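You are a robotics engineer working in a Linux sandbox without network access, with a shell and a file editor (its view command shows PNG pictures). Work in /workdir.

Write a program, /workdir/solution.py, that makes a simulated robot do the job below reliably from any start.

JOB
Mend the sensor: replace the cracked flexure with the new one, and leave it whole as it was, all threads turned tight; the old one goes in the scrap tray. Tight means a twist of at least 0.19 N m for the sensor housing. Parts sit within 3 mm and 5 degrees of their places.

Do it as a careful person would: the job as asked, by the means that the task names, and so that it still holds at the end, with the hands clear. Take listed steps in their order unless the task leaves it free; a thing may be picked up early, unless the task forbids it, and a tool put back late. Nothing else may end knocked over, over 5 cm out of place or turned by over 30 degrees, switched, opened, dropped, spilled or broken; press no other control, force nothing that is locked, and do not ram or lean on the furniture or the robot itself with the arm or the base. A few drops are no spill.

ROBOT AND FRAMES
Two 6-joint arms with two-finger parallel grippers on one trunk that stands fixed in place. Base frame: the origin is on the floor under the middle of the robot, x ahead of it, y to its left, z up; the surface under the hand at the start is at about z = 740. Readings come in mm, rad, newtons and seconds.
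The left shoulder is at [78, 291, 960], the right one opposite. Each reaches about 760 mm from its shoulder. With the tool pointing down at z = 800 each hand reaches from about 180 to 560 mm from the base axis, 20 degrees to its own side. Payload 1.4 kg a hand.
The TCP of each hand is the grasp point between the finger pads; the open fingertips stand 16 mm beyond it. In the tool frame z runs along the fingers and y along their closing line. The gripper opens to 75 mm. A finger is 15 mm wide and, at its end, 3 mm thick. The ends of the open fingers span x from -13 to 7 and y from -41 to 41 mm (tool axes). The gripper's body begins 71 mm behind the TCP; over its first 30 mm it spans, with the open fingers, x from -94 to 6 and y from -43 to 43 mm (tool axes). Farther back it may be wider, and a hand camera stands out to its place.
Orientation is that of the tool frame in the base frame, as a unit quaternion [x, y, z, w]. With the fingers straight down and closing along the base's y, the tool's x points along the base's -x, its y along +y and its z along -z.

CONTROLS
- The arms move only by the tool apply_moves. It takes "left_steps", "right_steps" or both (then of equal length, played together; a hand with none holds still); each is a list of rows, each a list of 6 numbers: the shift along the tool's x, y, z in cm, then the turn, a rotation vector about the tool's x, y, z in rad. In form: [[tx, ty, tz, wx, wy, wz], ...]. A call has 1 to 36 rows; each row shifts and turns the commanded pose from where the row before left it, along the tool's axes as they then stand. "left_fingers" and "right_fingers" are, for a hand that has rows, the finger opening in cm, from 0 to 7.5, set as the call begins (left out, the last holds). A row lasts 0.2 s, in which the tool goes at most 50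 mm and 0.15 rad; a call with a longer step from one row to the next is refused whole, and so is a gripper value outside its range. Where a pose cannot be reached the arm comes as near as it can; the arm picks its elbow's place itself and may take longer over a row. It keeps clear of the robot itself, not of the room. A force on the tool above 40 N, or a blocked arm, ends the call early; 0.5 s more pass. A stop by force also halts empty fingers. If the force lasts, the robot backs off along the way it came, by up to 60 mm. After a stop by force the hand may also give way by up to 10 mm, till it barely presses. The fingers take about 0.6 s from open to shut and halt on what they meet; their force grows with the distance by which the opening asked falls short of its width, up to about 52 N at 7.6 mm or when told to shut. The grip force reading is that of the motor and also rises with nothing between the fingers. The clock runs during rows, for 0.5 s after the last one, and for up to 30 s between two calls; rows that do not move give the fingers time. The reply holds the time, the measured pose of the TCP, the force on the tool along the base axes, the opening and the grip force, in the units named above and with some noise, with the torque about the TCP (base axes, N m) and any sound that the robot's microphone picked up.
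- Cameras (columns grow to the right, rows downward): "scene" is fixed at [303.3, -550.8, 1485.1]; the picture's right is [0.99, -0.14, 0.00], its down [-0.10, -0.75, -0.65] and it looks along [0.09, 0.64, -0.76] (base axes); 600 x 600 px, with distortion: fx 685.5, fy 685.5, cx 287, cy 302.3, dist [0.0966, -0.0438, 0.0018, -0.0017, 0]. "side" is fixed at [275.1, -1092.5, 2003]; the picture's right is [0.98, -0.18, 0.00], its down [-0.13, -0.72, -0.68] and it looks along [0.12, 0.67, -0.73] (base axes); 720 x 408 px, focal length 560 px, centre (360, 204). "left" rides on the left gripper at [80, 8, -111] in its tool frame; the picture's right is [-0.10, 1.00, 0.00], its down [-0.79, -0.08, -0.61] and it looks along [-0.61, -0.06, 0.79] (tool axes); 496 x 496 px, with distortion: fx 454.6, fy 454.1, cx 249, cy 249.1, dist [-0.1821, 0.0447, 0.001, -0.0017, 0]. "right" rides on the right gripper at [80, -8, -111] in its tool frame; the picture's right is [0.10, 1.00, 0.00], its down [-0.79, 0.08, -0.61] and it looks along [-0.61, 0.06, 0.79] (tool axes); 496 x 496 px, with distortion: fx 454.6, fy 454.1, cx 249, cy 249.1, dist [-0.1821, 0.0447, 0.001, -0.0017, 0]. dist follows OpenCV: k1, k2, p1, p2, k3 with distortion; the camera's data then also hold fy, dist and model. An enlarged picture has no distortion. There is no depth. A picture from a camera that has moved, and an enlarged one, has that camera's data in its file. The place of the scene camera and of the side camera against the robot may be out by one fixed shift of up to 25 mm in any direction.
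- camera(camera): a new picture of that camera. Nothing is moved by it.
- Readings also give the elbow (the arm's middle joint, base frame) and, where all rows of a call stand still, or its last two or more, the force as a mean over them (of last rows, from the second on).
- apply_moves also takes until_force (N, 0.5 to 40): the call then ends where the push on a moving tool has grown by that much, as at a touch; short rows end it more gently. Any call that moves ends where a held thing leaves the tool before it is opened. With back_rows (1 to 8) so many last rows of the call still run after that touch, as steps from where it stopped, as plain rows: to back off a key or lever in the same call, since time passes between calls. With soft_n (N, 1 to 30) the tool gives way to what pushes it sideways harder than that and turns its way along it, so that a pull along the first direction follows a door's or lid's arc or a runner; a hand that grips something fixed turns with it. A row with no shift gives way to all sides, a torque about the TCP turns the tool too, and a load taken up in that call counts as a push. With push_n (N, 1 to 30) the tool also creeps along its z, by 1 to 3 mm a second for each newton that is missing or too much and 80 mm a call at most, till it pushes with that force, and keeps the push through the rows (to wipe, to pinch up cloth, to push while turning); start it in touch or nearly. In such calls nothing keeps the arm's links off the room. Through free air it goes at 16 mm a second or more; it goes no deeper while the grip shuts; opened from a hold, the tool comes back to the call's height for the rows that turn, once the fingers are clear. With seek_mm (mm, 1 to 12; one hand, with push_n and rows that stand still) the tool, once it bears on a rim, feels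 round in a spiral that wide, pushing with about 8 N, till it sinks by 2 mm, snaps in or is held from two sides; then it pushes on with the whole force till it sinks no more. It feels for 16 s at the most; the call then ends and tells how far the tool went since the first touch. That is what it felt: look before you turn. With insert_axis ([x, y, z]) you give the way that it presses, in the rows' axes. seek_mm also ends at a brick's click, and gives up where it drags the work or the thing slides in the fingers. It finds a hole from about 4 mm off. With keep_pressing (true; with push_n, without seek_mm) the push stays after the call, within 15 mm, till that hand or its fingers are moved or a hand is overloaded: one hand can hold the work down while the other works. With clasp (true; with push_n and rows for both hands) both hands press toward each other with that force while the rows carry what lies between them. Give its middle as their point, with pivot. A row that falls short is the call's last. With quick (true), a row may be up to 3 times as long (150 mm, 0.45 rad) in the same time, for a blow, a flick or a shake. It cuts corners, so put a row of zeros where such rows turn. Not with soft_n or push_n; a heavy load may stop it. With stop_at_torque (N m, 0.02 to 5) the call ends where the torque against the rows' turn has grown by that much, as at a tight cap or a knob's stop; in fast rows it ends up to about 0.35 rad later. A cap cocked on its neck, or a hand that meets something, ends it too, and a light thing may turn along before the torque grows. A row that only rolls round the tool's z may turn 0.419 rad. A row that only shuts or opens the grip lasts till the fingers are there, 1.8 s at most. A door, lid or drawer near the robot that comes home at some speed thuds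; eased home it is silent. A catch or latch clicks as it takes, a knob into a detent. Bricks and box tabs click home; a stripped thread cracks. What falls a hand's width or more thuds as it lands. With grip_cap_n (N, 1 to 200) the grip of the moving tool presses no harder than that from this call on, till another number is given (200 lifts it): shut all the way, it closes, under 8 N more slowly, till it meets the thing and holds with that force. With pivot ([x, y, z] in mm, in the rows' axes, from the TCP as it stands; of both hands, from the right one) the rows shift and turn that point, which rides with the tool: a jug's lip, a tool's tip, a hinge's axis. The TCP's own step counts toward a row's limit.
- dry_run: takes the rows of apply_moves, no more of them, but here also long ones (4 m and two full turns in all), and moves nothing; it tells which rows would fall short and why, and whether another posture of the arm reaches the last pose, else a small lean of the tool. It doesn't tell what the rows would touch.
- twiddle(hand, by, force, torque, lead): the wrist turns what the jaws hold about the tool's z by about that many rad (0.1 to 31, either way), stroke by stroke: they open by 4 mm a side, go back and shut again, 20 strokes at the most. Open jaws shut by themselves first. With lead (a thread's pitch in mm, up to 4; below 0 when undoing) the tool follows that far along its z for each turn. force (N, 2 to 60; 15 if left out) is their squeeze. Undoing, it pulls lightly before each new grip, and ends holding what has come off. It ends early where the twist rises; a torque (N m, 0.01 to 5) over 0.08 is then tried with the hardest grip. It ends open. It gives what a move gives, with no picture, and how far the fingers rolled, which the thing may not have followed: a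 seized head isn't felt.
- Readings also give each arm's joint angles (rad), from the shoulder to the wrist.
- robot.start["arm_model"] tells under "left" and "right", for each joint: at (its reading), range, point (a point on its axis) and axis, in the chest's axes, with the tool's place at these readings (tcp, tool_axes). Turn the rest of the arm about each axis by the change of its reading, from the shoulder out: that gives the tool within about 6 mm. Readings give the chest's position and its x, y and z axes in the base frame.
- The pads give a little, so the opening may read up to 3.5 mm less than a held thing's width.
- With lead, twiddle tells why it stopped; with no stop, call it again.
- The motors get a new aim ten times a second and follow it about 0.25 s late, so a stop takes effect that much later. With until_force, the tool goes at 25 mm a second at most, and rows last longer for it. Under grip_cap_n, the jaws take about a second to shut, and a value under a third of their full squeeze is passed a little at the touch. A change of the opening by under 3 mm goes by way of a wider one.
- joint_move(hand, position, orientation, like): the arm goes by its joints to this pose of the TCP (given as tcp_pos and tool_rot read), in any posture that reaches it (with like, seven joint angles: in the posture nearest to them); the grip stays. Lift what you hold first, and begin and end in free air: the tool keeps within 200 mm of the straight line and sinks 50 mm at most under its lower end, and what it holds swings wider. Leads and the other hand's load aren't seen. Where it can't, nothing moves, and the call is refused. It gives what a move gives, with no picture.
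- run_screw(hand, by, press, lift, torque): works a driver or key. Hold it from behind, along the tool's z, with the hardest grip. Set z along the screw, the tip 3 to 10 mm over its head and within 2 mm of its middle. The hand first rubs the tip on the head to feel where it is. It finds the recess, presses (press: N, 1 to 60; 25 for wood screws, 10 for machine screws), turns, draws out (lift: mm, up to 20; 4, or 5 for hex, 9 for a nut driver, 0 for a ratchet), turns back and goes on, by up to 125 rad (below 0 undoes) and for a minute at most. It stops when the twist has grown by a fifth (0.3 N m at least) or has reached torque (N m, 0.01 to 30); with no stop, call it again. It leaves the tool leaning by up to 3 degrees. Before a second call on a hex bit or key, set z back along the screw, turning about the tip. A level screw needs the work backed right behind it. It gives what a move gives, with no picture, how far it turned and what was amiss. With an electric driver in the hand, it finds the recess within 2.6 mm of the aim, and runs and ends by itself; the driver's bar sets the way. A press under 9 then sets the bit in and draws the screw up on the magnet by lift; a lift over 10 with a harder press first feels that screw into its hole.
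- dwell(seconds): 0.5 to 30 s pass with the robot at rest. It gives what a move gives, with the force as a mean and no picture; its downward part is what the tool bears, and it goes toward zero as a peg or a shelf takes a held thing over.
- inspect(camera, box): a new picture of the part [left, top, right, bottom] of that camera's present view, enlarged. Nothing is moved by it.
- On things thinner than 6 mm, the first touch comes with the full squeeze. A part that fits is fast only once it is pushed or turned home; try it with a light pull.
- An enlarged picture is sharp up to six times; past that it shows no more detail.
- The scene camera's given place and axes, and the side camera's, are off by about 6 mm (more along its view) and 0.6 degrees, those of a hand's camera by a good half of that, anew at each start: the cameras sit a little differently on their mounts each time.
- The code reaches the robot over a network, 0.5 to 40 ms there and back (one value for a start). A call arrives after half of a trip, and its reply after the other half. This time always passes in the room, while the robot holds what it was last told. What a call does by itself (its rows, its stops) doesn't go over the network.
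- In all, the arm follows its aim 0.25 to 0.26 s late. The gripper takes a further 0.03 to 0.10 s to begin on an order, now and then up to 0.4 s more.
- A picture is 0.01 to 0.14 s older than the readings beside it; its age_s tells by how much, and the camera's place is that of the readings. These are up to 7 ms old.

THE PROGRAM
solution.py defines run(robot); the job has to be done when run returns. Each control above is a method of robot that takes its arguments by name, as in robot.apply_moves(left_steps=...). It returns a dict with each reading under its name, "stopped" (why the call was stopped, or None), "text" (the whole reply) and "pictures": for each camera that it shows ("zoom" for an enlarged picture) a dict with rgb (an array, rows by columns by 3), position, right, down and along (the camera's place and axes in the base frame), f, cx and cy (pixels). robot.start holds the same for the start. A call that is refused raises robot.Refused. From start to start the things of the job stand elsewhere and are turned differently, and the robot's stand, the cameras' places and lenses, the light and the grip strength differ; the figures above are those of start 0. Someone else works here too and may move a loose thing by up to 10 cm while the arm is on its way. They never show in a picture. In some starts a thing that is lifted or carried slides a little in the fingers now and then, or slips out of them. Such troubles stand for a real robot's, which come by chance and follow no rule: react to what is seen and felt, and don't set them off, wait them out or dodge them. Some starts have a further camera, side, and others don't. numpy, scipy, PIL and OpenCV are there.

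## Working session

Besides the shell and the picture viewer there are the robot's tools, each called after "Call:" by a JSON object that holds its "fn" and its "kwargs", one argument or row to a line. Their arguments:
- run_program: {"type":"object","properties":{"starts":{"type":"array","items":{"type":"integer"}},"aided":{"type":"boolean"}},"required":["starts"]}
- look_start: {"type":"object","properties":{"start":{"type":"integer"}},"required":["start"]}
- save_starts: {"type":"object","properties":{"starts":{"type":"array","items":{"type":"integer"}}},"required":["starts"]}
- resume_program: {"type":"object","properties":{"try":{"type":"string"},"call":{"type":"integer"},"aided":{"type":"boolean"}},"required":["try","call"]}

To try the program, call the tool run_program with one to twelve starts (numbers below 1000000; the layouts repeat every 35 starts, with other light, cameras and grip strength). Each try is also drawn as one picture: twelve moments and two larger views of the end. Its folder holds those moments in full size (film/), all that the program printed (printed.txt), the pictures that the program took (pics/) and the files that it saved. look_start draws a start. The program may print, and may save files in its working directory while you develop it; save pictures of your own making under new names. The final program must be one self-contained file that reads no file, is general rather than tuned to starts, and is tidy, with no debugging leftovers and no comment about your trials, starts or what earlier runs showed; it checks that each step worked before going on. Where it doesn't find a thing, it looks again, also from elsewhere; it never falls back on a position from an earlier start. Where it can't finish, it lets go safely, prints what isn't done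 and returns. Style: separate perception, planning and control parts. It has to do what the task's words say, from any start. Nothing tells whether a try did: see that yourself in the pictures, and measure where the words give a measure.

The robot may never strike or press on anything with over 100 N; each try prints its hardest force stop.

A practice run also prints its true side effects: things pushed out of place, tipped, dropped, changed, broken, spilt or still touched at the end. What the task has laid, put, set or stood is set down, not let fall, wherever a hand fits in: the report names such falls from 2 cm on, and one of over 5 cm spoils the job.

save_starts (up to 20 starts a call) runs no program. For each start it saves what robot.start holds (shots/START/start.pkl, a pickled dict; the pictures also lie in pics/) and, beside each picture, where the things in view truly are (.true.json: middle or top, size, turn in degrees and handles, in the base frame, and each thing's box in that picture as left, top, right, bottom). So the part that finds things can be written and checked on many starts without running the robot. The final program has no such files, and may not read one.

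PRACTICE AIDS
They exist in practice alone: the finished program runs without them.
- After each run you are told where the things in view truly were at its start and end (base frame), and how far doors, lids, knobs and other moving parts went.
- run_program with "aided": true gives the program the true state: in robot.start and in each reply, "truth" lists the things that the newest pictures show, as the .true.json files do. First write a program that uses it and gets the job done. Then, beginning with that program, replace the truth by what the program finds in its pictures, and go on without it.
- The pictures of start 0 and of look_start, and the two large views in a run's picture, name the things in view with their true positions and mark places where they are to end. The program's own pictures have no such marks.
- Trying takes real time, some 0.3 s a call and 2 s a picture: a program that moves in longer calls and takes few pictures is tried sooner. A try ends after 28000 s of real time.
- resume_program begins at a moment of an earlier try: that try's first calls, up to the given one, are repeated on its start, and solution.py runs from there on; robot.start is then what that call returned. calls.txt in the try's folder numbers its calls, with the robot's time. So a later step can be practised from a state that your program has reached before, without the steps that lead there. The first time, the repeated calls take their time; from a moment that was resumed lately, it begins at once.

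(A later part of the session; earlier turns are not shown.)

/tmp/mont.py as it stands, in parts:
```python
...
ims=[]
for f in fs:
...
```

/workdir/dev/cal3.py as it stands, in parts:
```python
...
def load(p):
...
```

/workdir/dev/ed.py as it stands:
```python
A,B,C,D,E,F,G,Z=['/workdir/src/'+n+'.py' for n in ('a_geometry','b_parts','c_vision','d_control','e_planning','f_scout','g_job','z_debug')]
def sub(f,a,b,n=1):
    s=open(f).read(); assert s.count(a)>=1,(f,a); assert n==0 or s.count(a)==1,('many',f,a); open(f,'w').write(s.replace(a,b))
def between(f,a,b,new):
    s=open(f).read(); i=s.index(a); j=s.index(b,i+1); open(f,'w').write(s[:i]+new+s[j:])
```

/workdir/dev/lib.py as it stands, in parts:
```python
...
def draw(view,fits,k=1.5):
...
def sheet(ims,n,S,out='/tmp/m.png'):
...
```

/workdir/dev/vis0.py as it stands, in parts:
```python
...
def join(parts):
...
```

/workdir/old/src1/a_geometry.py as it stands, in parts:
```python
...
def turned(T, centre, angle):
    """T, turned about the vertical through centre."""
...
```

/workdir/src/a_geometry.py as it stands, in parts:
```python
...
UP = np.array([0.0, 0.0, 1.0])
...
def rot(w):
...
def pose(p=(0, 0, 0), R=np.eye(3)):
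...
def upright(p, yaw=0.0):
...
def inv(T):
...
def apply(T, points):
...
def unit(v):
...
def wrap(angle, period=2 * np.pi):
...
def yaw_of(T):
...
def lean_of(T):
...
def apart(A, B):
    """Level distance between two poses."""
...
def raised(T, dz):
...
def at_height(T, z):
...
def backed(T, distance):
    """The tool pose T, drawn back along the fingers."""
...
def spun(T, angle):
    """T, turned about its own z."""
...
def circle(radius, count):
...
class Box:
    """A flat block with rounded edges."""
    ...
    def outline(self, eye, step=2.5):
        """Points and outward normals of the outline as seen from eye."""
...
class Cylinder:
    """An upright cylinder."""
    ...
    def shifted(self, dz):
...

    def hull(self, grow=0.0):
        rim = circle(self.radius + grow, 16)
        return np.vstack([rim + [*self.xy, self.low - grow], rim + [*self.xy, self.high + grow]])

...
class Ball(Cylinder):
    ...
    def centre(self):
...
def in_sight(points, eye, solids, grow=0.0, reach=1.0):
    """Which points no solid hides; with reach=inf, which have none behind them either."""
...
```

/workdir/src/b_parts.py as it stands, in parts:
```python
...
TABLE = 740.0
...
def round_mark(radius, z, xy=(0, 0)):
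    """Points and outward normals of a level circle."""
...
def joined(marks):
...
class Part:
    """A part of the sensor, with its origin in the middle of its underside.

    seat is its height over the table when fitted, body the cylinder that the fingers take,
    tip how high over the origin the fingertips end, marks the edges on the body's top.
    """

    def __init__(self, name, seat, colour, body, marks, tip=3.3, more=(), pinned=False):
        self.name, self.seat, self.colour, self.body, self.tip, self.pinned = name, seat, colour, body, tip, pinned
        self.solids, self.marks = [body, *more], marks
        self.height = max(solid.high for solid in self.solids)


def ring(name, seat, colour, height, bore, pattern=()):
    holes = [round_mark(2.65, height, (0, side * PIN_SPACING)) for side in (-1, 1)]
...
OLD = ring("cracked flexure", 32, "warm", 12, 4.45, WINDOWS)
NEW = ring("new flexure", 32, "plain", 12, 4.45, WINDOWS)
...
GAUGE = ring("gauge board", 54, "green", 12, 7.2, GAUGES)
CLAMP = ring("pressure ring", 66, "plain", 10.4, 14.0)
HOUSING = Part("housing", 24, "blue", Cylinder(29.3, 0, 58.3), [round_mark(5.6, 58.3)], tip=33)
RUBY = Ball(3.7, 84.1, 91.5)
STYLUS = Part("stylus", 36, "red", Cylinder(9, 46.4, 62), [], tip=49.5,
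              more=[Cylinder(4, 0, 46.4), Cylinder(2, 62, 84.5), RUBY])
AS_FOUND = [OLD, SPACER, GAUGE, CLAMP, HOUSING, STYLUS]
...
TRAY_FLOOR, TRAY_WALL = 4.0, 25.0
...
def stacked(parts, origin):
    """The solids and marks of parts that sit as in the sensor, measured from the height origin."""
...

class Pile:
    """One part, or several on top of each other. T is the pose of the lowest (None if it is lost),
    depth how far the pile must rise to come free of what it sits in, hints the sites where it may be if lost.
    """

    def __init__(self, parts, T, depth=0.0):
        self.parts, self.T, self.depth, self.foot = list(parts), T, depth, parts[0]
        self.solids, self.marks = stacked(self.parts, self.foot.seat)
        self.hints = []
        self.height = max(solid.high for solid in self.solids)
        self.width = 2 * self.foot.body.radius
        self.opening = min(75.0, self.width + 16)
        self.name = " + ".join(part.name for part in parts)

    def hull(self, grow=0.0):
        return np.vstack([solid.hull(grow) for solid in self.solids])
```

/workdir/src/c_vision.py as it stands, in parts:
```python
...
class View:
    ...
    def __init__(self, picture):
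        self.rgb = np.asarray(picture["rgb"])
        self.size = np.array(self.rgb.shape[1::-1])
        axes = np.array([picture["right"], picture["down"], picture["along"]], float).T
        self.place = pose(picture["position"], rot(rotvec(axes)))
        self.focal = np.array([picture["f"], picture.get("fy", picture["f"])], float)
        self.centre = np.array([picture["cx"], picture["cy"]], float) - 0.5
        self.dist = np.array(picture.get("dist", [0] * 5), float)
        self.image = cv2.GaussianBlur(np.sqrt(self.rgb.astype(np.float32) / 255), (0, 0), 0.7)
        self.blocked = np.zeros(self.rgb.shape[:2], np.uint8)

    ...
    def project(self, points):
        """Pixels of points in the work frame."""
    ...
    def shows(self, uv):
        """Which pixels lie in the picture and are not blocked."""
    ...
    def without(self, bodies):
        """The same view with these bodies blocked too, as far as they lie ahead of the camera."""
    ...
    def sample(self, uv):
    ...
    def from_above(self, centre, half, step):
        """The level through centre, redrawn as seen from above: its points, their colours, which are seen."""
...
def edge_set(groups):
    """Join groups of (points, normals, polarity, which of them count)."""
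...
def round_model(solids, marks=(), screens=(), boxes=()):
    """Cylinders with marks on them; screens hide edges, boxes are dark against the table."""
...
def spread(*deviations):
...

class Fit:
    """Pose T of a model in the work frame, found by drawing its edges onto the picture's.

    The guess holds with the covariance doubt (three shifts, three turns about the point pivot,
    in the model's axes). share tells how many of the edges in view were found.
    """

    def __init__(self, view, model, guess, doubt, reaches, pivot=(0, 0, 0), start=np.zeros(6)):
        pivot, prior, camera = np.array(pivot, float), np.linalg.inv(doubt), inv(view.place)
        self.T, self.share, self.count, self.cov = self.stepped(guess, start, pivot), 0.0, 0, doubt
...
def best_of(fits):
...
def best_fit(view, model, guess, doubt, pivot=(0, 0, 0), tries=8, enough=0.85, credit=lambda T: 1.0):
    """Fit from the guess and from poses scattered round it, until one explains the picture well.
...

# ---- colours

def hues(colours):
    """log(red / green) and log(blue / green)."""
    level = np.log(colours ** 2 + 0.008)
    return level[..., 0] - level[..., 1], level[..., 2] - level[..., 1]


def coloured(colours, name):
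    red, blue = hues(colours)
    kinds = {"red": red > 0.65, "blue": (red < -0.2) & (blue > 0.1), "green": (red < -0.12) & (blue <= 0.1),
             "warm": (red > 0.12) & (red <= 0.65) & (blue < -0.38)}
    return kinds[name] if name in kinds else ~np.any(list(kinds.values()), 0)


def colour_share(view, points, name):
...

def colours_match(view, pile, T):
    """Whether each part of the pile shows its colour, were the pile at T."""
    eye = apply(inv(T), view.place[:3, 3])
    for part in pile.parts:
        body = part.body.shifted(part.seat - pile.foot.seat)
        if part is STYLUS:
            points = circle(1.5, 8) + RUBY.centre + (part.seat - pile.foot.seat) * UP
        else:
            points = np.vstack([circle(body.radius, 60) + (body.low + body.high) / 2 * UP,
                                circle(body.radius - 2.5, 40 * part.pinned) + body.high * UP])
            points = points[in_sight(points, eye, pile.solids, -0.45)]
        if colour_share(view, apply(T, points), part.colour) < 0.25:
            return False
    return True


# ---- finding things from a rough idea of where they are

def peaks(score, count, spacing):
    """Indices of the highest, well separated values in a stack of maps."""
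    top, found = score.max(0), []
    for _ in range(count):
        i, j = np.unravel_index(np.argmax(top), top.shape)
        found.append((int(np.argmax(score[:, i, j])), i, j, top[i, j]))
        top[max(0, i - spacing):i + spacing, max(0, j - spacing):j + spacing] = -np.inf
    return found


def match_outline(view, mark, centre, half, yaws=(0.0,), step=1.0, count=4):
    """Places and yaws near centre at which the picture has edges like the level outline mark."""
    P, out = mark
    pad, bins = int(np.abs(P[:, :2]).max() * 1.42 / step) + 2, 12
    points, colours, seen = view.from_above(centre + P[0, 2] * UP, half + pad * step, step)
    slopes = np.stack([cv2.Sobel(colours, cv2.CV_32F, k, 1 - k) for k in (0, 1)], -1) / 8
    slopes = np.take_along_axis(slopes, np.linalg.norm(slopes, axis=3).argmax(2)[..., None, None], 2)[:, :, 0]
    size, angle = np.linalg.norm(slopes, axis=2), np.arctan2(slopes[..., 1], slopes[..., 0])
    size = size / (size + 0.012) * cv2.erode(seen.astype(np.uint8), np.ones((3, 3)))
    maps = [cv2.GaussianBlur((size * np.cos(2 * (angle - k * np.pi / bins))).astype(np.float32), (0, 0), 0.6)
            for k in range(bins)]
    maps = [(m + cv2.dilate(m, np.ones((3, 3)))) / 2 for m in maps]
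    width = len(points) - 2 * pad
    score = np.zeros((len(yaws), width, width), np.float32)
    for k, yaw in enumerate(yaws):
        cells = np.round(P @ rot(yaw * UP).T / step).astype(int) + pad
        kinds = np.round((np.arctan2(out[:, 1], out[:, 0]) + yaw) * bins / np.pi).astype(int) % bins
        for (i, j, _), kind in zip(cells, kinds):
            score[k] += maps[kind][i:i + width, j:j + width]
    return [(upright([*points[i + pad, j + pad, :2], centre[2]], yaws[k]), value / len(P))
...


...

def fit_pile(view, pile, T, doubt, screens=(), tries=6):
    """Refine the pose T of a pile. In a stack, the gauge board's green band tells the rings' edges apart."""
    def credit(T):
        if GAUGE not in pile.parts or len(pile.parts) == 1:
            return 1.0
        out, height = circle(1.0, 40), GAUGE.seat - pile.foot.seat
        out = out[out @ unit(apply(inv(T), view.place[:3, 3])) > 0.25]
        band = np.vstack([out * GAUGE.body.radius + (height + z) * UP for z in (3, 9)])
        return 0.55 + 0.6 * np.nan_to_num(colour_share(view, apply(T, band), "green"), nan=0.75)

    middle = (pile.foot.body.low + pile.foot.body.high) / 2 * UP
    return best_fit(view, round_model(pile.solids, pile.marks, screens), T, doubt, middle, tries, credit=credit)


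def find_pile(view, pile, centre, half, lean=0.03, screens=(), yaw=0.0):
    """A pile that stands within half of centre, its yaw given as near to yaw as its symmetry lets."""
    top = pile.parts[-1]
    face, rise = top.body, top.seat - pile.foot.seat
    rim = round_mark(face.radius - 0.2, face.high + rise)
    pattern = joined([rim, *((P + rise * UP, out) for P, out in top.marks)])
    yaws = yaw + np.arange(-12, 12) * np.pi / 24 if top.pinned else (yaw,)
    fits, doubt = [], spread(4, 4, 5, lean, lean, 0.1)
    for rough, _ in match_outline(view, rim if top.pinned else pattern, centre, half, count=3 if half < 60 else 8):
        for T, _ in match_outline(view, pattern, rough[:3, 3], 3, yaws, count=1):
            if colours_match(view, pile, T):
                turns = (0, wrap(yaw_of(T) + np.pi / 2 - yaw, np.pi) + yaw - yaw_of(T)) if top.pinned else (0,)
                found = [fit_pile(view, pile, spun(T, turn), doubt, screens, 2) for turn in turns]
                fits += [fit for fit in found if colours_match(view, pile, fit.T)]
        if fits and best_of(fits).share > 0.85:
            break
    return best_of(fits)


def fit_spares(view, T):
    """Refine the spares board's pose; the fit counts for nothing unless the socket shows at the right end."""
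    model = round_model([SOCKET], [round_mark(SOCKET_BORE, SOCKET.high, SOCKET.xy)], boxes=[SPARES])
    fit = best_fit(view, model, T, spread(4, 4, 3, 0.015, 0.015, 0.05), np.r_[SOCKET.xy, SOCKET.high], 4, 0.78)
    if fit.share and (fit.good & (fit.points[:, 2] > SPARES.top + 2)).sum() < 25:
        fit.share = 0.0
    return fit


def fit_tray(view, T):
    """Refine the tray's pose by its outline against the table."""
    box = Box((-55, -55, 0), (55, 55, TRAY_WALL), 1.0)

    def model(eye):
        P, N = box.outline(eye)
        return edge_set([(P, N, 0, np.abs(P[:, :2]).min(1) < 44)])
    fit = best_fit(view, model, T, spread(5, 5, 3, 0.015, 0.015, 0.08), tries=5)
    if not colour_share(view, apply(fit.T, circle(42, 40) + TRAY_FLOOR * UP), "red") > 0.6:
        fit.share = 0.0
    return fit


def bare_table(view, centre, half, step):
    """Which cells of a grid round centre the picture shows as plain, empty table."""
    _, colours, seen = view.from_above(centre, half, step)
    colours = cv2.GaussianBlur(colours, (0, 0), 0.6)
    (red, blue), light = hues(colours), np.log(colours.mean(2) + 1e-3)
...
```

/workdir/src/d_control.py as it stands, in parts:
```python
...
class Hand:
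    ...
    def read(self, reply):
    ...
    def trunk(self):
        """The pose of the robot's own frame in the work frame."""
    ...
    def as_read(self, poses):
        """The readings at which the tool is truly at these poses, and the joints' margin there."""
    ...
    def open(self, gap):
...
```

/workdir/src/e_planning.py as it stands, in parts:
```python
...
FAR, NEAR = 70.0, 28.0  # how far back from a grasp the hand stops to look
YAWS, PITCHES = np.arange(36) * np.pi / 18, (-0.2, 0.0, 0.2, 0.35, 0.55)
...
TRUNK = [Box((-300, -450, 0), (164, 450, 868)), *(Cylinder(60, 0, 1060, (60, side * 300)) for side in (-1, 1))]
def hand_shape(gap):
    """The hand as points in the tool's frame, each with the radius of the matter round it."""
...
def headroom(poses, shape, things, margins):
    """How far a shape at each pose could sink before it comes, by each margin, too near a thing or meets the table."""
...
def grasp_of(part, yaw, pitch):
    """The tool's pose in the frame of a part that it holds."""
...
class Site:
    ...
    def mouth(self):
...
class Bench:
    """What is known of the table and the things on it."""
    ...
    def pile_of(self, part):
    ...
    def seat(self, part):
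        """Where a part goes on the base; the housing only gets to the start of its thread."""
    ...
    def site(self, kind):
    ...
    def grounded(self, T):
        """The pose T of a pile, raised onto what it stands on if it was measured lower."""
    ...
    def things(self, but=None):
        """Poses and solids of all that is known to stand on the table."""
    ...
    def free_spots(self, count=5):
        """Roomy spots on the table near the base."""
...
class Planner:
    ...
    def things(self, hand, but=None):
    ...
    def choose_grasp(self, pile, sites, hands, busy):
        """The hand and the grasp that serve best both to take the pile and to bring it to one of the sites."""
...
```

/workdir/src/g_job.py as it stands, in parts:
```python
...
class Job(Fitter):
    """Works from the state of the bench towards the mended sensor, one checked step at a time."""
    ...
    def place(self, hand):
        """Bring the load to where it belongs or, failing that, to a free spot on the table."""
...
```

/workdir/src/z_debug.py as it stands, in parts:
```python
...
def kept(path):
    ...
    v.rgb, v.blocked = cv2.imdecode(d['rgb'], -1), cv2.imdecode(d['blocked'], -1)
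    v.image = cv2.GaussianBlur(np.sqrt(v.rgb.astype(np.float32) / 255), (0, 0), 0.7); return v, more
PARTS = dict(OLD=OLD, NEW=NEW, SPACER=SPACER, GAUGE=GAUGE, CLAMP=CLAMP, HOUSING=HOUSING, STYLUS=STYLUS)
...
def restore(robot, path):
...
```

```bash
cd /workdir && python - <<'E'
exec(open('dev/lib.py').read())
job=restore(None,'runs/022_start15/states/195.pkl')
b=job.bench; P=job.planner
pile=b.pile_of(NEW)
for h in job.hands:
    print(h.side,h.chain.limits.T, 'trunk',h.trunk[:3,3], np.degrees(yaw_of(h.trunk)))
    grasps = np.array([grasp_of(pile.foot, yaw, pitch) for pitch in (-0.5,-0.35,-0.2,0,0.2,0.35,0.55) for yaw in YAWS])
    T=b.grounded(pile.T); tools=T@grasps; shape=hand_shape(pile.opening)
    order=np.argsort(wrap(yaw_of(tools[:36])))
    print('yaws',np.degrees(wrap(yaw_of(tools[:36])))[order].round()[::3])
    rows=[]
    def code(poses):
        rd,m=h.as_read(poses)
        th=P.things(h,pile)
        s=np.array(['.']*len(poses),dtype=object)
        for k,t in enumerate(th):
            s[headroom(poses,shape,[t],(3,))[0]<1.2]='TBYSsHKabc'[k]
        s[headroom(rd, shape[shape[:, 3] > 0], [(np.eye(4), TRUNK)], (0,))[0] < 0]='R'
        s[m<0.06]='j'
        return s.reshape(-1,36)[:,order]
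    for a,bb,c in zip(code(tools),code(backed(tools,FAR)),code(raised(tools,25))): print(''.join(a),' ',''.join(bb),' ',''.join(c))
E
```

```text
left [[-2.58 -1.54  0.03 -1.54  0.03 -2.06]
 [ 3.02  2.06  3.05  1.54  3.11  2.06]] trunk [ 24.73 -10.35   3.47] -0.6466591392005479
yaws [-175. -145. -115.  -85.  -55.  -25.    5.   35.   65.   95.  125.  155.]
RRRjjjjjjjjjjjjjjjjssssjjjjjjjjjjjRR   RRjjjjjjjjjjjjjjjjjj....jjjjjjjjjjRR   RRRjjjjjjjjjjjjjjjjsss.jjjjjjjjjjjRR
RRRRjjjjjjjjjjjjjjsssssjjjjjjjjjjjRR   RRRjjjjjjjjjjjjjjjjs...jjjjjjjjjjjTT   RRRRjjjjjjjjjjjjjjsss..jjjjjjjjjjjRR
RRRRRjjjjjjjjjjjjssssssjjjjjjjjjjjRR   TTTTjjjjjjjjjjjjjj.....jjjjjjjjjjjTT   RRRRRjjjjjjjjjjjjsss..TjjjjjjjjjjjRR
RRRRRRRRRRRRRRRRRRRRRRRjjjjjjjjjjjjR   TTTTTTTjjjjjjjj........jjjjjjjjjjjjT   RRRRRRRRRRRRRRT......TRjjjjjjjjjjjjR
RRRRRRRRRRRRRRRRRRRRRRjjjjjjjjjjjjjR   .......TTTTTTTTTT..TTRjjjjjjjjjjjjj.   TTRRRRRRRRRRRRRRT..TRRjjjjjjjjjjjjjR
RRRRRRRRRRRRRRRRRRRRRRjjjjjjjjjjjjjj   ........TTTTTTTTTTTTRRjjjjjjjjjjjjjj   .TTRRRRRRRRRRRRRRRRRRRjjjjjjjjjjjjjj
sRRRRRRRRRRRRRRRRRRRRjjjjjjjjjjjjjjj   j.......TTTTTTTTTTTRRjjjjjjjjjjjjjjj   ...ssRRRRRRRRRRRRRRRRjjjjjjjjjjjjjjj
right [[-2.58 -1.54  0.03 -1.54  0.03 -2.06]
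 [ 3.02  2.06  3.05  1.54  3.11  2.06]] trunk [  4.2  -12.3    2.39] 0.3725723811755489
yaws [-175. -145. -115.  -85.  -55.  -25.    5.   35.   65.   95.  125.  155.]
RjjjjjjjRRssssssssssssss..RRRRRRRRRR   RjjjjjjRRT..sss...ss......RRRRRRRRRR   RjjjjjjjRR.sssssssssss....RRRRRRRRRR
jjjjjjjjRRssssssssssssss.RRRRRRRRRRR   RjjjjjjjR....ss...ss......RRRRRRTRRR   jjjjjjjjRRTssssssssss....RRRRRRRRRRR
jjjjjjjjjRRssssssssssssssRRRRRRRRRRR   jjjjjjjjj....................TTTTTTT   jjjjjjjjjRR..sssssss.....RRRRRRRRRRR
jjjjjjjjjjRRssssssssssssRRRRRRRRRRRj   jjjjjjjjjj.........................j   jjjjjjjjjjRRTs.........TRRRRRRRRRRRj
jjjjjjjjjjjRRRRRRRRRRRRRRRRRRRRRRRjj   jjjjjjjjjjjTTT........TTTT.......jjj   jjjjjjjjjjjRRRT......TRRRRRRRRRRTTjj
jjjjjjjjjjjRRRRRRRRRRRRRRRRRRRRRRjjj   jjjjjjjjjjjjTTTTT..TTRRRTT.......jjj   jjjjjjjjjjjRRRRRRRRRRRRRRRRRRRR..jjj
jjjjjjjjjjjjRRRRRRRRRRRRRRRRRRRRjjjj   jjjjjjjjjjjjjTTTTTTTRRRRRRT...sjjjjj   jjjjjjjjjjjjRRRRRRRRRRRRRRRRRs..jjjj
```

```bash
cd /workdir && cat > dev/plan1.py <<'E'
exec(open('/workdir/dev/lib.py').read())
os.chdir('/tmp')
class R:
    def __init__(s,start): s.start=start; s.truth={}
def world(k):
    st=pickle.load(open(f'/workdir/shots/{k}/start.pkl','rb'))
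    th={}
    for f in glob.glob(f'/workdir/shots/{k}/pics/*.true.json'):
        for t in json.load(open(f))['things']:
            if 'centre' in t: th[t['name']]=t
    job=Job(R(st))
    h=th['sensor housing']
    b=job.bench=job.planner.bench=Bench(upright([*h['centre'][:2],TABLE],np.radians(h['yaw'])))
    b.bare[:]=True
    t=th['scrap tray']; b.tray=upright([*t['centre'][:2],TABLE],np.radians(t['yaw']))
    t=th['green spares board']; b.spares=upright([*t['centre'][:2],TABLE],np.radians(t['yaw']+90))
    t=th['new flexure']; b.piles[0].T=upright([*t['centre'][:2],t['centre'][2]-6])
    return job,th
if __name__=='__main__':
  out=[]
  def note(*a): out.append(a)
  for k in range(20):
    job,th=world(k); b=job.bench; new=b.piles[0]; res=[]
    b.tower=list(AS_FOUND)
    job.planner.choose_grasp(new,b.free_spots(),job.hands,None); res.append(out[-1][2:])
    b.tower=[]
    job.planner.choose_grasp(new,[b.seat(NEW)],job.hands,None); res.append(out[-1][2:])
    b.piles.append(Pile([STYLUS],b.site('spares').T,30))
    job.planner.choose_grasp(new,[b.seat(NEW)],job.hands,None); res.append(out[-1][2:])
    b.tower=AS_FOUND[:-1]; b.piles=b.piles[1:]
    job.planner.choose_grasp(b.piles[0],[b.seat(STYLUS)],job.hands,None); res.append(out[-1][2:])
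    print(k,b.base[:2,3],'new',new.T[:3,3],'socket',b.site('spares').T[:2,3].round(),[(round(float(c),1),s) for c,s in res])
E
python dev/plan1.py
```

```text
0 [375.  40.] new [ 312. -195.  740.] socket [ 380. -125.] [(3.5, 'right'), (2.1, 'right'), (2.1, 'right'), (2.1, 'right')]
1 [375. -10.] new [ 222. -186.  746.] socket [ 334. -197.] [(4.7, 'right'), (3.4, 'right'), (4.0, 'right'), (2.1, 'right')]
2 [475. -10.] new [340. -44. 740.] socket [ 480. -175.] [(3.5, 'left'), (2.2, 'right'), (2.2, 'right'), (2.3, 'right')]
3 [375.  40.] new [254.  36. 740.] socket [ 380. -125.] [(4.0, 'right'), (2.1, 'right'), (2.1, 'right'), (2.1, 'right')]/workdir/src/e_planning.py:119: RuntimeWarning: overflow encountered in multiply
  return cv2.distanceTransform(cells.astype(np.uint8), cv2.DIST_L2, 5) * self.STEP
Traceback (most recent call last):
  File "/workdir/dev/plan1.py", line 23, in <module>
    job,th=world(k); b=job.bench; new=b.piles[0]; res=[]
           ~~~~~^^^
  File "/workdir/dev/plan1.py", line 15, in world
    t=th['scrap tray']; b.tray=upright([*t['centre'][:2],TABLE],np.radians(t['yaw']))
      ~~^^^^^^^^^^^^^^
KeyError: 'scrap tray'
```

```bash
cd /workdir && sed -i "s/    t=th\['scrap tray'\]; b.tray=/    t=th.get('scrap tray',{'centre':[h['centre'][0]+60,h['centre'][1]+170],'yaw':0}); b.tray=/; s/    b.bare\[:\]=True/    b.bare[2:-2,2:-2]=True/" dev/plan1.py && python dev/plan1.py 2>&1 | tail -22
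```

```text
0 [375.  40.] new [ 312. -195.  740.] socket [ 380. -125.] [(3.5, 'right'), (2.1, 'right'), (2.1, 'right'), (2.1, 'right')]
1 [375. -10.] new [ 222. -186.  746.] socket [ 334. -197.] [(4.7, 'right'), (3.4, 'right'), (4.0, 'right'), (2.1, 'right')]
2 [475. -10.] new [340. -44. 740.] socket [ 480. -175.] [(3.5, 'left'), (2.2, 'right'), (2.2, 'right'), (2.3, 'right')]
3 [375.  40.] new [254.  36. 740.] socket [ 380. -125.] [(4.0, 'right'), (2.1, 'right'), (2.1, 'right'), (2.1, 'right')]
Traceback (most recent call last):
  File "/workdir/dev/plan1.py", line 23, in <module>
    job,th=world(k); b=job.bench; new=b.piles[0]; res=[]
           ~~~~~^^^
  File "/workdir/dev/plan1.py", line 16, in world
    t=th['green spares board']; b.spares=upright([*t['centre'][:2],TABLE],np.radians(t['yaw']+90))
      ~~^^^^^^^^^^^^^^^^^^^^^^
KeyError: 'green spares board'
```

```bash
cd /workdir && python - <<'E'
s=open('dev/plan1.py').read()
s=s.replace("t=th['green spares board'];","t=th.get('green spares board',{'centre':[h['centre'][0]-40,h['centre'][1]-165],'yaw':-90});")
s=s.replace("t=th['new flexure'];","t=th.get('new flexure',{'centre':[h['centre'][0]-40,h['centre'][1]+105,746]});")
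s=s.replace("h=th['sensor housing']","h=th['sensor housing']; print('' if len({'new flexure','green spares board','scrap tray'}&set(th))==3 else '(guess)',end='')")
open('dev/plan1.py','w').write(s)
E
python dev/plan1.py 2>&1 | tail -22
```

```text
0 [375.  40.] new [ 312. -195.  740.] socket [ 380. -125.] [(3.5, 'right'), (2.1, 'right'), (2.1, 'right'), (2.1, 'right')]
1 [375. -10.] new [ 222. -186.  746.] socket [ 334. -197.] [(4.7, 'right'), (3.4, 'right'), (4.0, 'right'), (2.1, 'right')]
2 [475. -10.] new [340. -44. 740.] socket [ 480. -175.] [(3.5, 'left'), (2.2, 'right'), (2.2, 'right'), (2.3, 'right')]
3 [375.  40.] new [254.  36. 740.] socket [ 380. -125.] [(4.0, 'right'), (2.1, 'right'), (2.1, 'right'), (2.1, 'right')]
(guess)4 [425. 140.] new [284. 106. 740.] socket [430. -25.] [(3.5, 'left'), (2.1, 'left'), (2.1, 'left'), (2.1, 'left')]
5 [375.  40.] new [322. 188. 740.] socket [ 380. -125.] [(3.5, 'left'), (2.1, 'left'), (2.1, 'left'), (2.1, 'right')]
6 [425. -10.] new [283. -84. 740.] socket [ 430. -175.] [(3.5, 'left'), (2.1, 'left'), (2.1, 'left'), (2.1, 'right')]
(guess)7 [375.  90.] new [284.  65. 740.] socket [380. -75.] [(4.2, 'left'), (2.8, 'left'), (2.8, 'left'), (2.1, 'left')]
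(guess)8 [475. -10.] new [363. -24. 740.] socket [ 480. -175.] [(3.6, 'left'), (2.2, 'right'), (2.2, 'right'), (2.3, 'right')]
(guess)9 [375.  90.] new [462.  20. 740.] socket [380. -75.] [(3.5, 'left'), (2.1, 'left'), (2.1, 'left'), (2.1, 'left')]
10 [375.  40.] new [468. -64. 740.] socket [ 380. -125.] [(3.5, 'right'), (2.1, 'right'), (2.1, 'right'), (2.1, 'right')]
(guess)11 [425.  90.] new [372. -96. 746.] socket [421. -84.] [(3.5, 'left'), (2.2, 'left'), (3.7, 'left'), (2.3, 'left')]
12 [475. -10.] new [385. -99. 740.] socket [ 480. -175.] [(3.5, 'left'), (2.2, 'right'), (2.2, 'right'), (2.3, 'right')]
(guess)13 [425. 140.] new [258. 212. 740.] socket [430. -25.] [(3.5, 'left'), (2.1, 'left'), (2.1, 'left'), (2.1, 'left')]
14 [425.  90.] new [309.  96. 740.] socket [430. -75.] [(3.8, 'left'), (2.1, 'left'), (2.1, 'left'), (2.3, 'left')]
15 [375. -10.] new [ 222. -146.  746.] socket [ 296. -170.] [(4.8, 'right'), (3.4, 'right'), (100.0, None), (2.1, 'right')]
16 [425. -10.] new [ 254. -233.  746.] socket [ 348. -176.] [(3.5, 'right'), (2.1, 'right'), (2.1, 'right'), (2.1, 'right')]
17 [475. -10.] new [ 433. -156.  745.] socket [ 451. -209.] [(3.5, 'right'), (2.2, 'right'), (2.9, 'right'), (2.3, 'right')]
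18 [375. -10.] new [243. -64. 740.] socket [ 380. -175.] [(4.2, 'left'), (2.8, 'left'), (2.8, 'left'), (2.1, 'right')]
19 [375.  90.] new [ 202. -129.  740.] socket [380. -75.] [(7.7, 'left'), (7.0, 'right'), (7.0, 'right'), (2.1, 'left')]
```

```bash
cd /workdir && ls runs/022_start16/dbg | sed -n '95,125p' | tr '\n' ' '; python - <<'E'
exec(open('dev/lib.py').read())
import re
rows=[]
for d in sorted(glob.glob('runs/02[12]_start*')):
    res={}
    for f in sorted(glob.glob(d+'/views/*_sight.pkl'))[::2]:
        v,m=kept(f)
        side='L' if True else ''
        pts,col,seen=v.from_above(m['base'][:3,3],300,5.0)
        if seen.sum()<300: continue
        r,b=hues(col); r,b=r[seen],b[seen]
        k=(r>-0.1)&(r<0.5)&(b<0.05)&(b>-0.6)
        fin=v.image[(v.blocked>0)&(cv2.erode(v.blocked,np.ones((25,25)))>0)]
        fr,fb=hues(np.sqrt((fin**2).mean(0))[None])
        key=round(float(v.focal[0]),1),round(float(v.dist[0]),3)
        res.setdefault(key,[]).append((np.median(r[k]),np.median(b[k]),fr[0],fb[0],np.median(col[seen][k].mean(1)),fin.mean()))
    for key,a in res.items():
        a=np.array(a); print(d[5:],key[1],len(a),np.median(a,0).round(2),a.std(0).round(2))
E
```

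```text
0195_095_base.jpg 0204_096_base.jpg 0204_097_observe.jpg 0207_098_nobase.jpg 0207_099_observe.jpg 0209_100_nobase.jpg 0209_101_observe.jpg 0211_102_nobase.jpg 0211_103_observe.jpg 0217_104_held.jpg 0217_105_nobase.jpg 0220_106_holdmiss.jpg 0221_107_recover.jpg 0223_108_holdmiss.jpg 0229_109_lost.jpg 0232_110_base.jpg 0232_111_clue.jpg 0235_112_base.jpg 0235_113_clue.jpg 0238_114_base.jpg 0238_115_clue.jpg 0241_116_nobase.jpg 0241_117_clue.jpg 0244_118_base.jpg 0244_119_clue.jpg 0247_120_nobase.jpg 0247_121_clue.jpg 0250_122_base.jpg 0250_123_clue.jpg 0253_124_base.jpg 0253_125_clue.jpg 021_start0 -0.182 17 [ 0.16 -0.23  0.12 -0.13  0.6   0.32] [0.   0.01 0.01 0.02 0.03 0.02]
021_start1 -0.182 38 [ 0.07 -0.13  0.01 -0.05  0.52  0.3 ] [0.02 0.01 0.03 0.03 0.08 0.03]
021_start10 -0.182 47 [ 0.09 -0.17  0.06 -0.1   0.59  0.32] [0.02 0.01 0.02 0.03 0.05 0.03]
021_start11 -0.182 20 [ 0.13 -0.21  0.09 -0.11  0.58  0.29] [0.   0.02 0.03 0.05 0.03 0.02]
021_start2 -0.182 30 [ 0.11 -0.18  0.07 -0.1   0.66  0.36] [0.02 0.02 0.02 0.02 0.04 0.02]
021_start3 -0.182 35 [ 0.13 -0.19  0.1  -0.1   0.59  0.3 ] [0.01 0.01 0.02 0.03 0.04 0.02]
021_start4 -0.182 54 [ 0.11 -0.21  0.07 -0.12  0.59  0.32] [0.01 0.01 0.01 0.03 0.04 0.02]
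021_start5 -0.182 36 [ 0.05 -0.12  0.   -0.03  0.57  0.3 ] [0.01 0.01 0.03 0.02 0.03 0.02]
021_start6 -0.182 19 [ 0.12 -0.14  0.07 -0.06  0.57  0.3 ] [0.01 0.01 0.02 0.03 0.04 0.02]
021_start7 -0.182 35 [ 0.12 -0.2   0.08 -0.12  0.55  0.29] [0.01 0.01 0.02 0.03 0.04 0.02]
021_start8 -0.182 4 [ 0.08 -0.16  0.04 -0.05  0.63  0.34] [0.   0.01 0.02 0.03 0.01 0.01]
021_start9 -0.182 18 [ 0.09 -0.14  0.05 -0.09  0.59  0.31] [0.01 0.01 0.02 0.03 0.02 0.02]
022_start1 -0.182 39 [ 0.14 -0.15  0.04 -0.06  0.65  0.33] [0.04 0.03 0.05 0.05 0.06 0.03]
022_start11 -0.182 35 [ 0.13 -0.21  0.09 -0.12  0.56  0.28] [0.01 0.02 0.02 0.04 0.03 0.02]
022_start12 -0.182 37 [ 0.14 -0.21  0.11 -0.14  0.6   0.31] [0.01 0.02 0.02 0.04 0.04 0.02]
022_start13 -0.182 35 [ 0.16 -0.22  0.12 -0.13  0.58  0.3 ] [0.01 0.02 0.02 0.03 0.05 0.02]
022_start14 -0.182 35 [ 0.2  -0.3   0.17 -0.24  0.5   0.24] [0.03 0.02 0.03 0.04 0.04 0.03]
022_start15 -0.182 24 [ 0.13 -0.26  0.09 -0.15  0.57  0.31] [0.01 0.01 0.02 0.03 0.04 0.03]
022_start16 -0.182 112 [ 0.14 -0.25  0.07 -0.14  0.59  0.33] [0.02 0.01 0.03 0.04 0.03 0.02]
022_start17 -0.182 38 [ 0.17 -0.22  0.13 -0.16  0.59  0.3 ] [0.01 0.03 0.01 0.04 0.03 0.02]
022_start2 -0.182 43 [ 0.07 -0.15  0.03 -0.08  0.67  0.34] [0.02 0.02 0.03 0.04 0.05 0.03]
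022_start5 -0.182 35 [ 0.05 -0.12  0.   -0.03  0.58  0.29] [0.01 0.01 0.02 0.03 0.04 0.02]
022_start6 -0.182 37 [ 0.1  -0.13  0.06 -0.04  0.59  0.3 ] [0.02 0.02 0.02 0.03 0.03 0.02]
022_start8 -0.182 37 [ 0.09 -0.15  0.05 -0.08  0.61  0.34] [0.02 0.02 0.02 0.03 0.04 0.02]
```

```bash
cd /workdir && python dev/mont.py /tmp/m.png 3 600 runs/022_start16/dbg/0220_106_holdmiss.jpg runs/022_start16/dbg/0232_110_base.jpg runs/022_start16/dbg/0235_112_base.jpg  $(ls runs/022_start16/dbg/*_observe.jpg | sed -n '2p;5p;8p')
```

```text
(no output)
```

View /tmp/m.png

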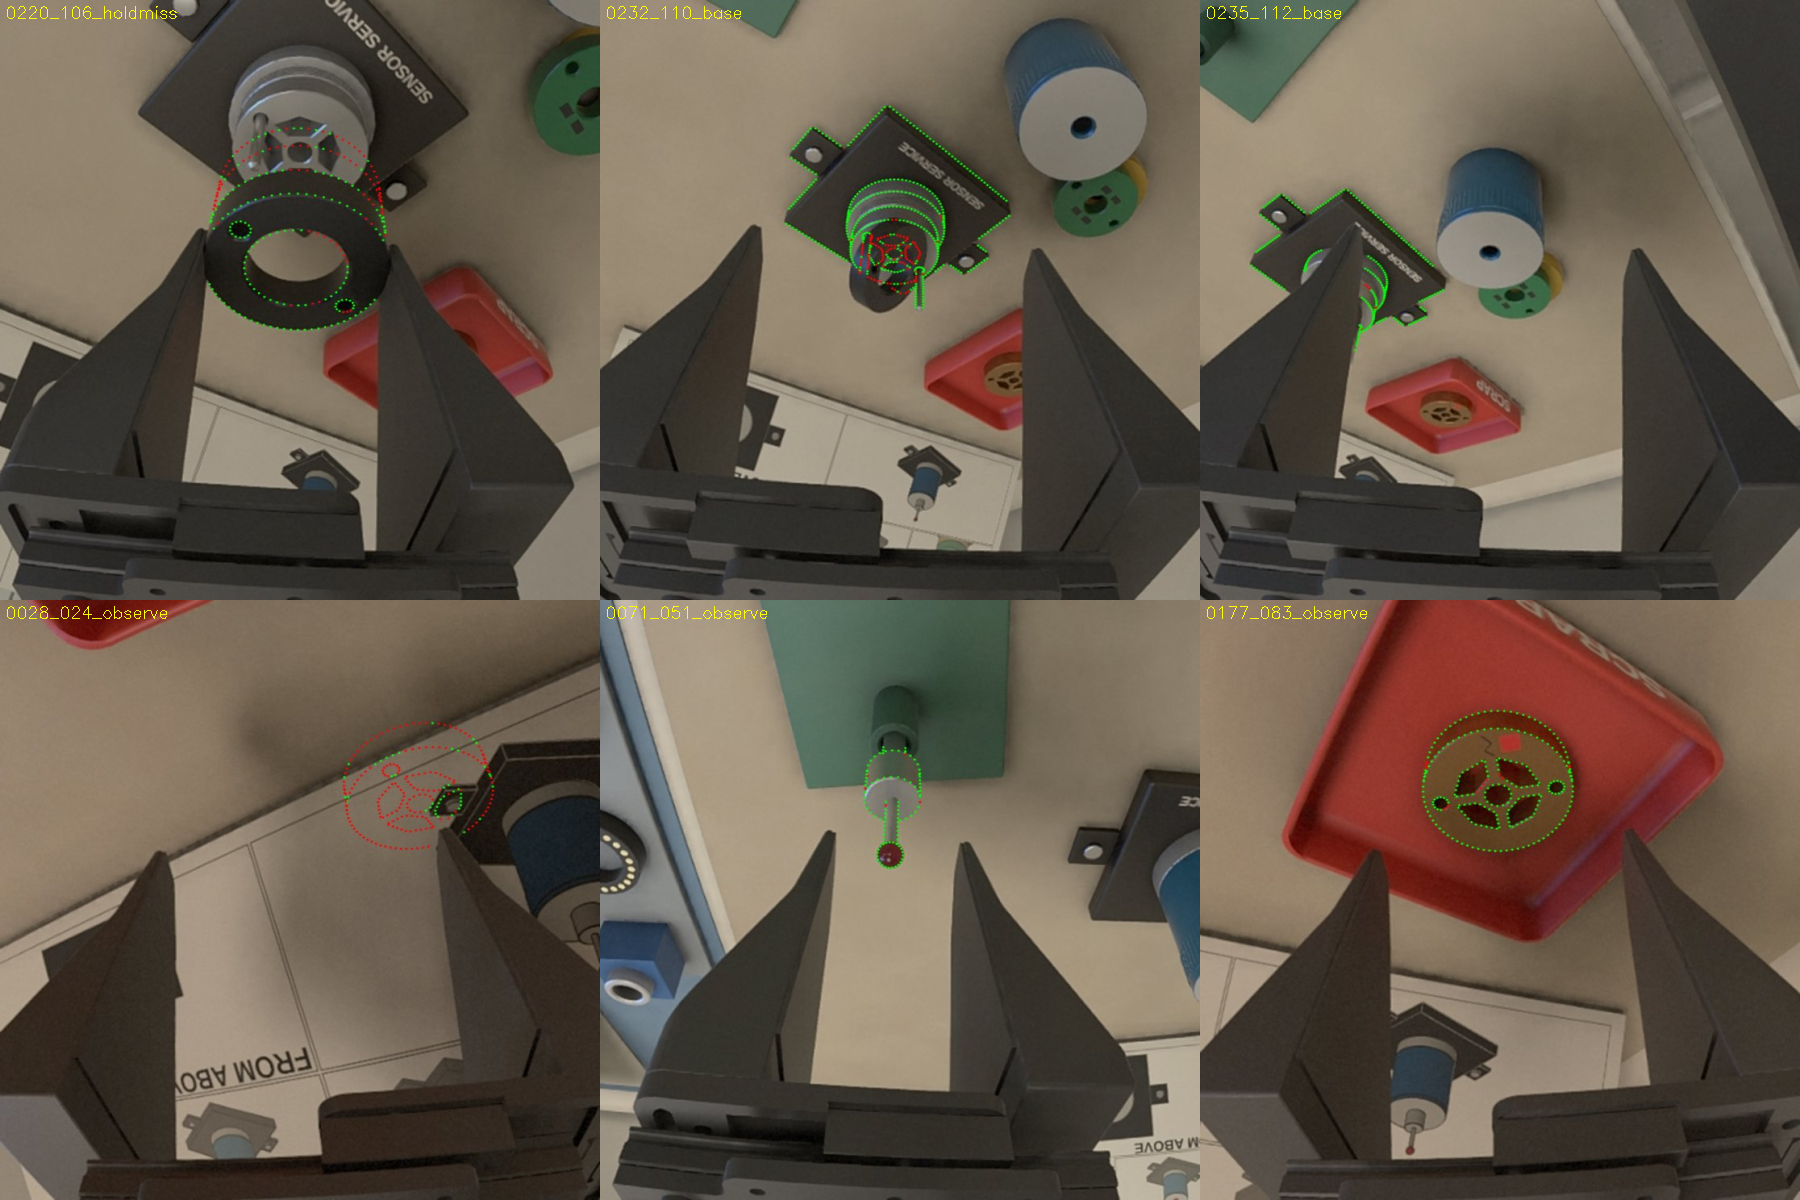

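```bash
cd /workdir && cp -r src src_022 && cat > /tmp/e.py <<'E'
exec(open('/workdir/dev/ed.py').read())
# ---------------- parts
sub(B,'''        self.height = max(solid.high for solid in self.solids)


def ring(''','''        self.height, self.middle = max(solid.high for solid in self.solids), (body.low + body.high) / 2 * UP

    @property
    def prone(self):
        """The part's pose on its side, with its body over the origin and its foot towards x."""
        foot = min(self.solids, key=lambda solid: solid.low)
        slope = np.arctan2(self.body.radius - foot.radius, foot.high)
        return pose(self.body.radius * UP, rot([0, slope - np.pi / 2, 0])) @ pose(-self.middle)


def ring(''')
sub(B,'''HOUSING = Part("housing", 24, "blue", Cylinder(29.3, 0, 58.3), [round_mark(5.6, 58.3)], tip=33)''',
'''HOUSING = Part("housing", 24, "blue", Cylinder(29.3, 0, 58.3), [round_mark(5.6, 58.3), round_mark(26, 0)], tip=33)''')
sub(B,"marks the edges on the body's top.","marks the edges on the body's ends.")
between(B,'class Pile:','    def hull(','''class Pile:
    """One part, or several on top of each other.

    T is the pose of the lowest (None while it is lost), depth how far the pile must rise to come free of
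    what it sits in, hints the sites where it may be if lost. A fallen pile may lie anyhow.
    """

    def __init__(self, parts, T, depth=0.0, hints=(), fallen=False):
        self.parts, self.foot, self.T, self.depth = list(parts), parts[0], T, depth
        self.hints, self.fallen, self.misses = list(hints), fallen, 0
        self.solids, self.marks = stacked(self.parts, self.foot.seat)
        self.height = max(solid.high for solid in self.solids)
        self.width = 2 * self.foot.body.radius
        self.opening = min(75.0, self.width + 16)
        self.name = " + ".join(part.name for part in parts)

''')
# ---------------- vision
sub(C,'''        self.image = cv2.GaussianBlur(np.sqrt(self.rgb.astype(np.float32) / 255), (0, 0), 0.7)
''','''        self.image = balanced(cv2.GaussianBlur(np.sqrt(self.rgb.astype(np.float32) / 255), (0, 0), 0.7))
''')
sub(Z,"v.image = cv2.GaussianBlur(np.sqrt(v.rgb.astype(np.float32) / 255), (0, 0), 0.7);","v.image = balanced(cv2.GaussianBlur(np.sqrt(v.rgb.astype(np.float32) / 255), (0, 0), 0.7));")
sub(C,'''def coloured(colours, name):''','''def balanced(image):
    """The picture without its colour cast, which the table shows."""
    red, blue = hues(image)
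    table = (np.abs(red - TABLE_HUES[0]) < 0.3) & (np.abs(blue - TABLE_HUES[1]) < 0.3) & (image.mean(2) > 0.45)
    if table.mean() < 0.05:
        return image
    cast = np.array([np.median(red[table]) - TABLE_HUES[0], 0, np.median(blue[table]) - TABLE_HUES[1]])
    return image * np.exp(-cast / 2).astype(np.float32)


def coloured(colours, name):''')
sub(C,'''# ---- colours

''','''# ---- colours

TABLE_HUES = (0.12, -0.19)


''')
between(C,'def colours_match(','# ---- finding things','''def colours_match(view, pile, T):
    """Whether each part of the pile shows its colour, were the pile at T."""
    eye = apply(inv(T), view.place[:3, 3])
    for part in pile.parts:
        body = part.body.shifted(part.seat - pile.foot.seat)
        if part is STYLUS:
            points = circle(1.5, 8) + RUBY.centre + (part.seat - pile.foot.seat) * UP
        else:
            points = np.vstack([circle(body.radius, 60) + (body.low + body.high) / 2 * UP,
                                circle(body.radius - 2.5, 40 * part.pinned) + body.high * UP])
            points = points[in_sight(points, eye, pile.solids, -0.45)]
        if colour_share(view, apply(T, points), part.colour) < 0.25:
            return False
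    return pile.foot is not HOUSING or lid_matches(view, T, eye)


def lid_matches(view, T, eye):
    """Whether an end of the housing shows, and is pale if it is the lid or dark if it is the mouth."""
    lid = eye[2] > HOUSING.middle[2]
    face = circle(17, 24) + lid * HOUSING.height * UP
    uv = view.project(apply(T, face))
    if unit(eye - face.mean(0))[2] * (1 if lid else -1) < 0.2 or view.shows(uv).sum() < 8:
        return False
    colours = view.sample(uv[view.shows(uv)][None])[0]
    return ((coloured(colours, "plain") & (colours.mean(1) > 0.33)).mean() > 0.5) == lid


''')
between(C,'def fit_pile(','def fit_spares(','''def fit_pile(view, pile, T, doubt, screens=(), tries=6):
    """Refine the pose T of a pile; doubt is given in the work frame's axes.

    In a stack, the gauge board's green band tells the rings' edges apart.
    """
    def credit(T):
        if GAUGE not in pile.parts or len(pile.parts) == 1:
            return 1.0
        out, height = circle(1.0, 40), GAUGE.seat - pile.foot.seat
        out = out[out @ unit(apply(inv(T), view.place[:3, 3])) > 0.25]
        band = np.vstack([out * GAUGE.body.radius + (height + z) * UP for z in (3, 9)])
        return 0.55 + 0.6 * np.nan_to_num(colour_share(view, apply(T, band), "green"), nan=0.75)

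    model = round_model(pile.solids, pile.marks, screens)
    return best_fit(view, model, T, turned(doubt, T[:3, :3].T), pile.foot.middle, tries, credit=credit)


def find_standing(view, pile, centre, half, lean, yaw):
    """Fits of a pile that stands within half of centre, its yaw given as near to yaw as its symmetry lets."""
    top = pile.parts[-1]
    face, rise = top.body, top.seat - pile.foot.seat
    rim = round_mark(face.radius - 0.2, face.high + rise)
    pattern = joined([rim, *((P + rise * UP, out) for P, out in top.marks if P[0, 2] > 0)])
    yaws = yaw + np.arange(-12, 12) * np.pi / 24 if top.pinned else (yaw,)
    for rough, _ in match_outline(view, rim if top.pinned else pattern, centre, half, count=3 if half < 60 else 8):
        for T, _ in match_outline(view, pattern, rough[:3, 3], 3, yaws, count=1):
            turns = (0, wrap(yaw_of(T) + np.pi / 2 - yaw, np.pi) + yaw - yaw_of(T)) if top.pinned else (0,)
            for turn in turns * colours_match(view, pile, T):
                yield fit_pile(view, pile, spun(T, turn), spread(4, 4, 5, lean, lean, 0.1), tries=2)


def find_lying(view, pile, centre, half):
    """Fits of the housing or the stylus on its side, tried in all directions round each patch of its colour."""
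    part, step = pile.foot, 1.5
    spot, size, count = (RUBY.centre, 5, 48) if part is STYLUS else (part.middle, 35, 16)
    spot = apply(part.prone, spot)
    points, colours, seen = view.from_above([*centre[:2], TABLE + spot[2]], half, step)
    votes = (coloured(colours, part.colour) & seen).astype(np.float32)
    score = cv2.blur(votes, (size, size)) - cv2.blur(votes, (3 * size, 3 * size))
    for _, i, j, value in peaks(score[None], 3, 2 * size):
        guesses = [upright(points[i, j], yaw) @ pose(-spot) @ part.prone
                   for yaw in np.arange(count * (value > 0.3)) * 2 * np.pi / count]
        rough = [fit_pile(view, pile, T, spread(5, 5, 4, 0.05, 0.05, 4 / count), tries=0) for T in guesses]
        for fit in sorted(rough, key=lambda fit: -fit.merit)[:4]:
            yield fit_pile(view, pile, fit.T, spread(3, 3, 5, 0.1, 0.1, 0.1), tries=3)


def find_pile(view, pile, centre, half, yaw=0.0):
    """A pile within half of centre; a fallen one may also lie on other parts or on its side."""
    heights = (2, 13, 24) if pile.fallen and pile.foot.pinned else (2,)
    tries = [find_standing(view, pile, [*centre[:2], TABLE + z], half, 0.1 + 0.05 * pile.fallen, yaw) for z in heights]
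    if pile.fallen and not pile.foot.pinned:
        tries.insert(0, find_lying(view, pile, centre, half))
    fits = []
    for fit in itertools.chain(*tries):
        if colours_match(view, pile, fit.T) and -12 < apply(fit.T, pile.hull())[:, 2].min() - TABLE < 35:
            fits.append(fit)
            if fit.share > 0.85:
                break
    return best_of(fits)


''')
sub(C,'''def match_outline(view, mark, centre, half, yaws=(0.0,), step=1.0, count=4):
    """Places and yaws near centre at which the picture has edges like the level outline mark."""
    P, out = mark
''','''def match_outline(view, mark, centre, half, yaws=(0.0,), step=1.0, count=4):
    """Places and yaws near centre at which the picture has edges like the level outline mark."""
    (P, out), centre = mark, np.array(centre, float)
''')
sub(C,'''class Fit:
''','''def turned(doubt, R):
    """The covariance of three shifts and three turns, in the axes that R leads to."""
    axes = np.kron(np.eye(2), R)
    return axes @ doubt @ axes.T


class Fit:
''')
between(C,'def fit_tray(','def bare_table(','''def fit_tray(view, T):
    """Refine the tray's pose by the outline of its red against the table."""
    box, stencil = Box((-55, -55, 0), (55, 55, TRAY_WALL), 1.0), copy.copy(view)
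    red = cv2.morphologyEx(np.clip(hues(view.image)[0], 0.35, 0.85), cv2.MORPH_CLOSE, np.ones((15, 15)))
    stencil.image = cv2.merge([cv2.GaussianBlur(1 - red, (0, 0), 1.0)] * 3)

    def model(eye):
        P, N = box.outline(eye)
        return edge_set([(P, N, 1, np.abs(P[:, :2]).min(1) < 44)])
    fit = best_fit(stencil, model, T, spread(7, 7, 3, 0.015, 0.015, 0.08))
    if not colour_share(view, apply(fit.T, circle(42, 40) + TRAY_FLOOR * UP), "red") > 0.6:
        fit.share = 0.0
    return fit


''')
E
python /tmp/e.py && cat > dev/tray1.py <<'E'
exec(open('/workdir/dev/lib.py').read())
ims=[]
for d in sorted(glob.glob('runs/022_start*')):
    for j in sorted(glob.glob(d+'/dbg/*_tray.jpg')):
        n=int(os.path.basename(j)[:4]); v,m=kept(f'{d}/views/{n:04d}_sight.pkl')
        sts=sorted(int(os.path.basename(s)[:-4]) for s in glob.glob(d+'/states/*'))
        job=restore(None,f'{d}/states/{max([s for s in sts if s<n and s>0] or [sts[1]])}.pkl'); T=job.bench.tray
        if T is None: continue
        if m['load']: v=v.without([apply(m['tool']@m['held'],OLD.body.hull(1.5))])
        f=fit_tray(v,at_height(T,TABLE)); print(d[5:],n,round(f.share,2),f.count,f.T[:3,3],np.degrees(lean_of(f.T)).round(1)); ims.append(draw(v,[f]))
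sheet(ims[:20],5,380)
E
python dev/tray1.py
```

```text
022_start1 14 1.0 140 [432.19 161.29 741.72] 0.9
022_start1 155 0.58 39 [443.14 153.44 740.89] 0.4
022_start11 17 0.86 120 [547.09 250.41 742.76] 1.5
022_start11 132 0.96 71 [548.11 249.39 741.34] 0.8
022_start12 17 0.9 115 [481.48 203.09 741.61] 1.3
022_start12 163 0.59 44 [498.08 202.05 740.07] 0.5
022_start13 17 0.99 139 [453.88 289.36 742.77] 1.2
022_start13 142 0.97 73 [454.42 285.6  741.15] 1.5
022_start14 17 0.99 138 [449.91 246.19 742.44] 1.4
022_start14 142 0.97 73 [449.69 247.07 741.62] 0.8
022_start15 17 1.0 140 [402.54 179.99 743.07] 1.1
022_start15 165 0.97 64 [402.82 178.11 739.24] 1.5
022_start15 176 0.93 90 [402.55 177.08 738.4 ] 1.1
022_start15 188 0.96 81 [401.76 179.22 738.52] 1.2
022_start16 36 0.99 133 [479.89 163.39 741.27] 0.8
022_start16 172 0.94 68 [473.94 160.88 736.7 ] 2.2
022_start17 28 0.92 116 [515.19 217.47 742.97] 1.4
022_start17 176 0.89 75 [515.58 216.12 741.4 ] 0.3
022_start2 17 0.99 139 [541.27 112.12 741.25] 1.1
022_start2 173 0.95 71 [541.98 111.11 741.1 ] 0.4
022_start5 17 0.86 118 [445.47 193.05 738.45] 0.6
022_start5 140 0.98 64 [444.28 196.26 741.29] 0.5
022_start6 17 1.0 133 [485.61 158.27 741.81] 1.0
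022_start6 149 0.9 71 [487.73 156.33 738.78] 2.3
022_start8 17 0.88 123 [542.88 124.79 741.12] 1.6
022_start8 202 0.83 67 [548.38 119.09 737.3 ] 1.7
```

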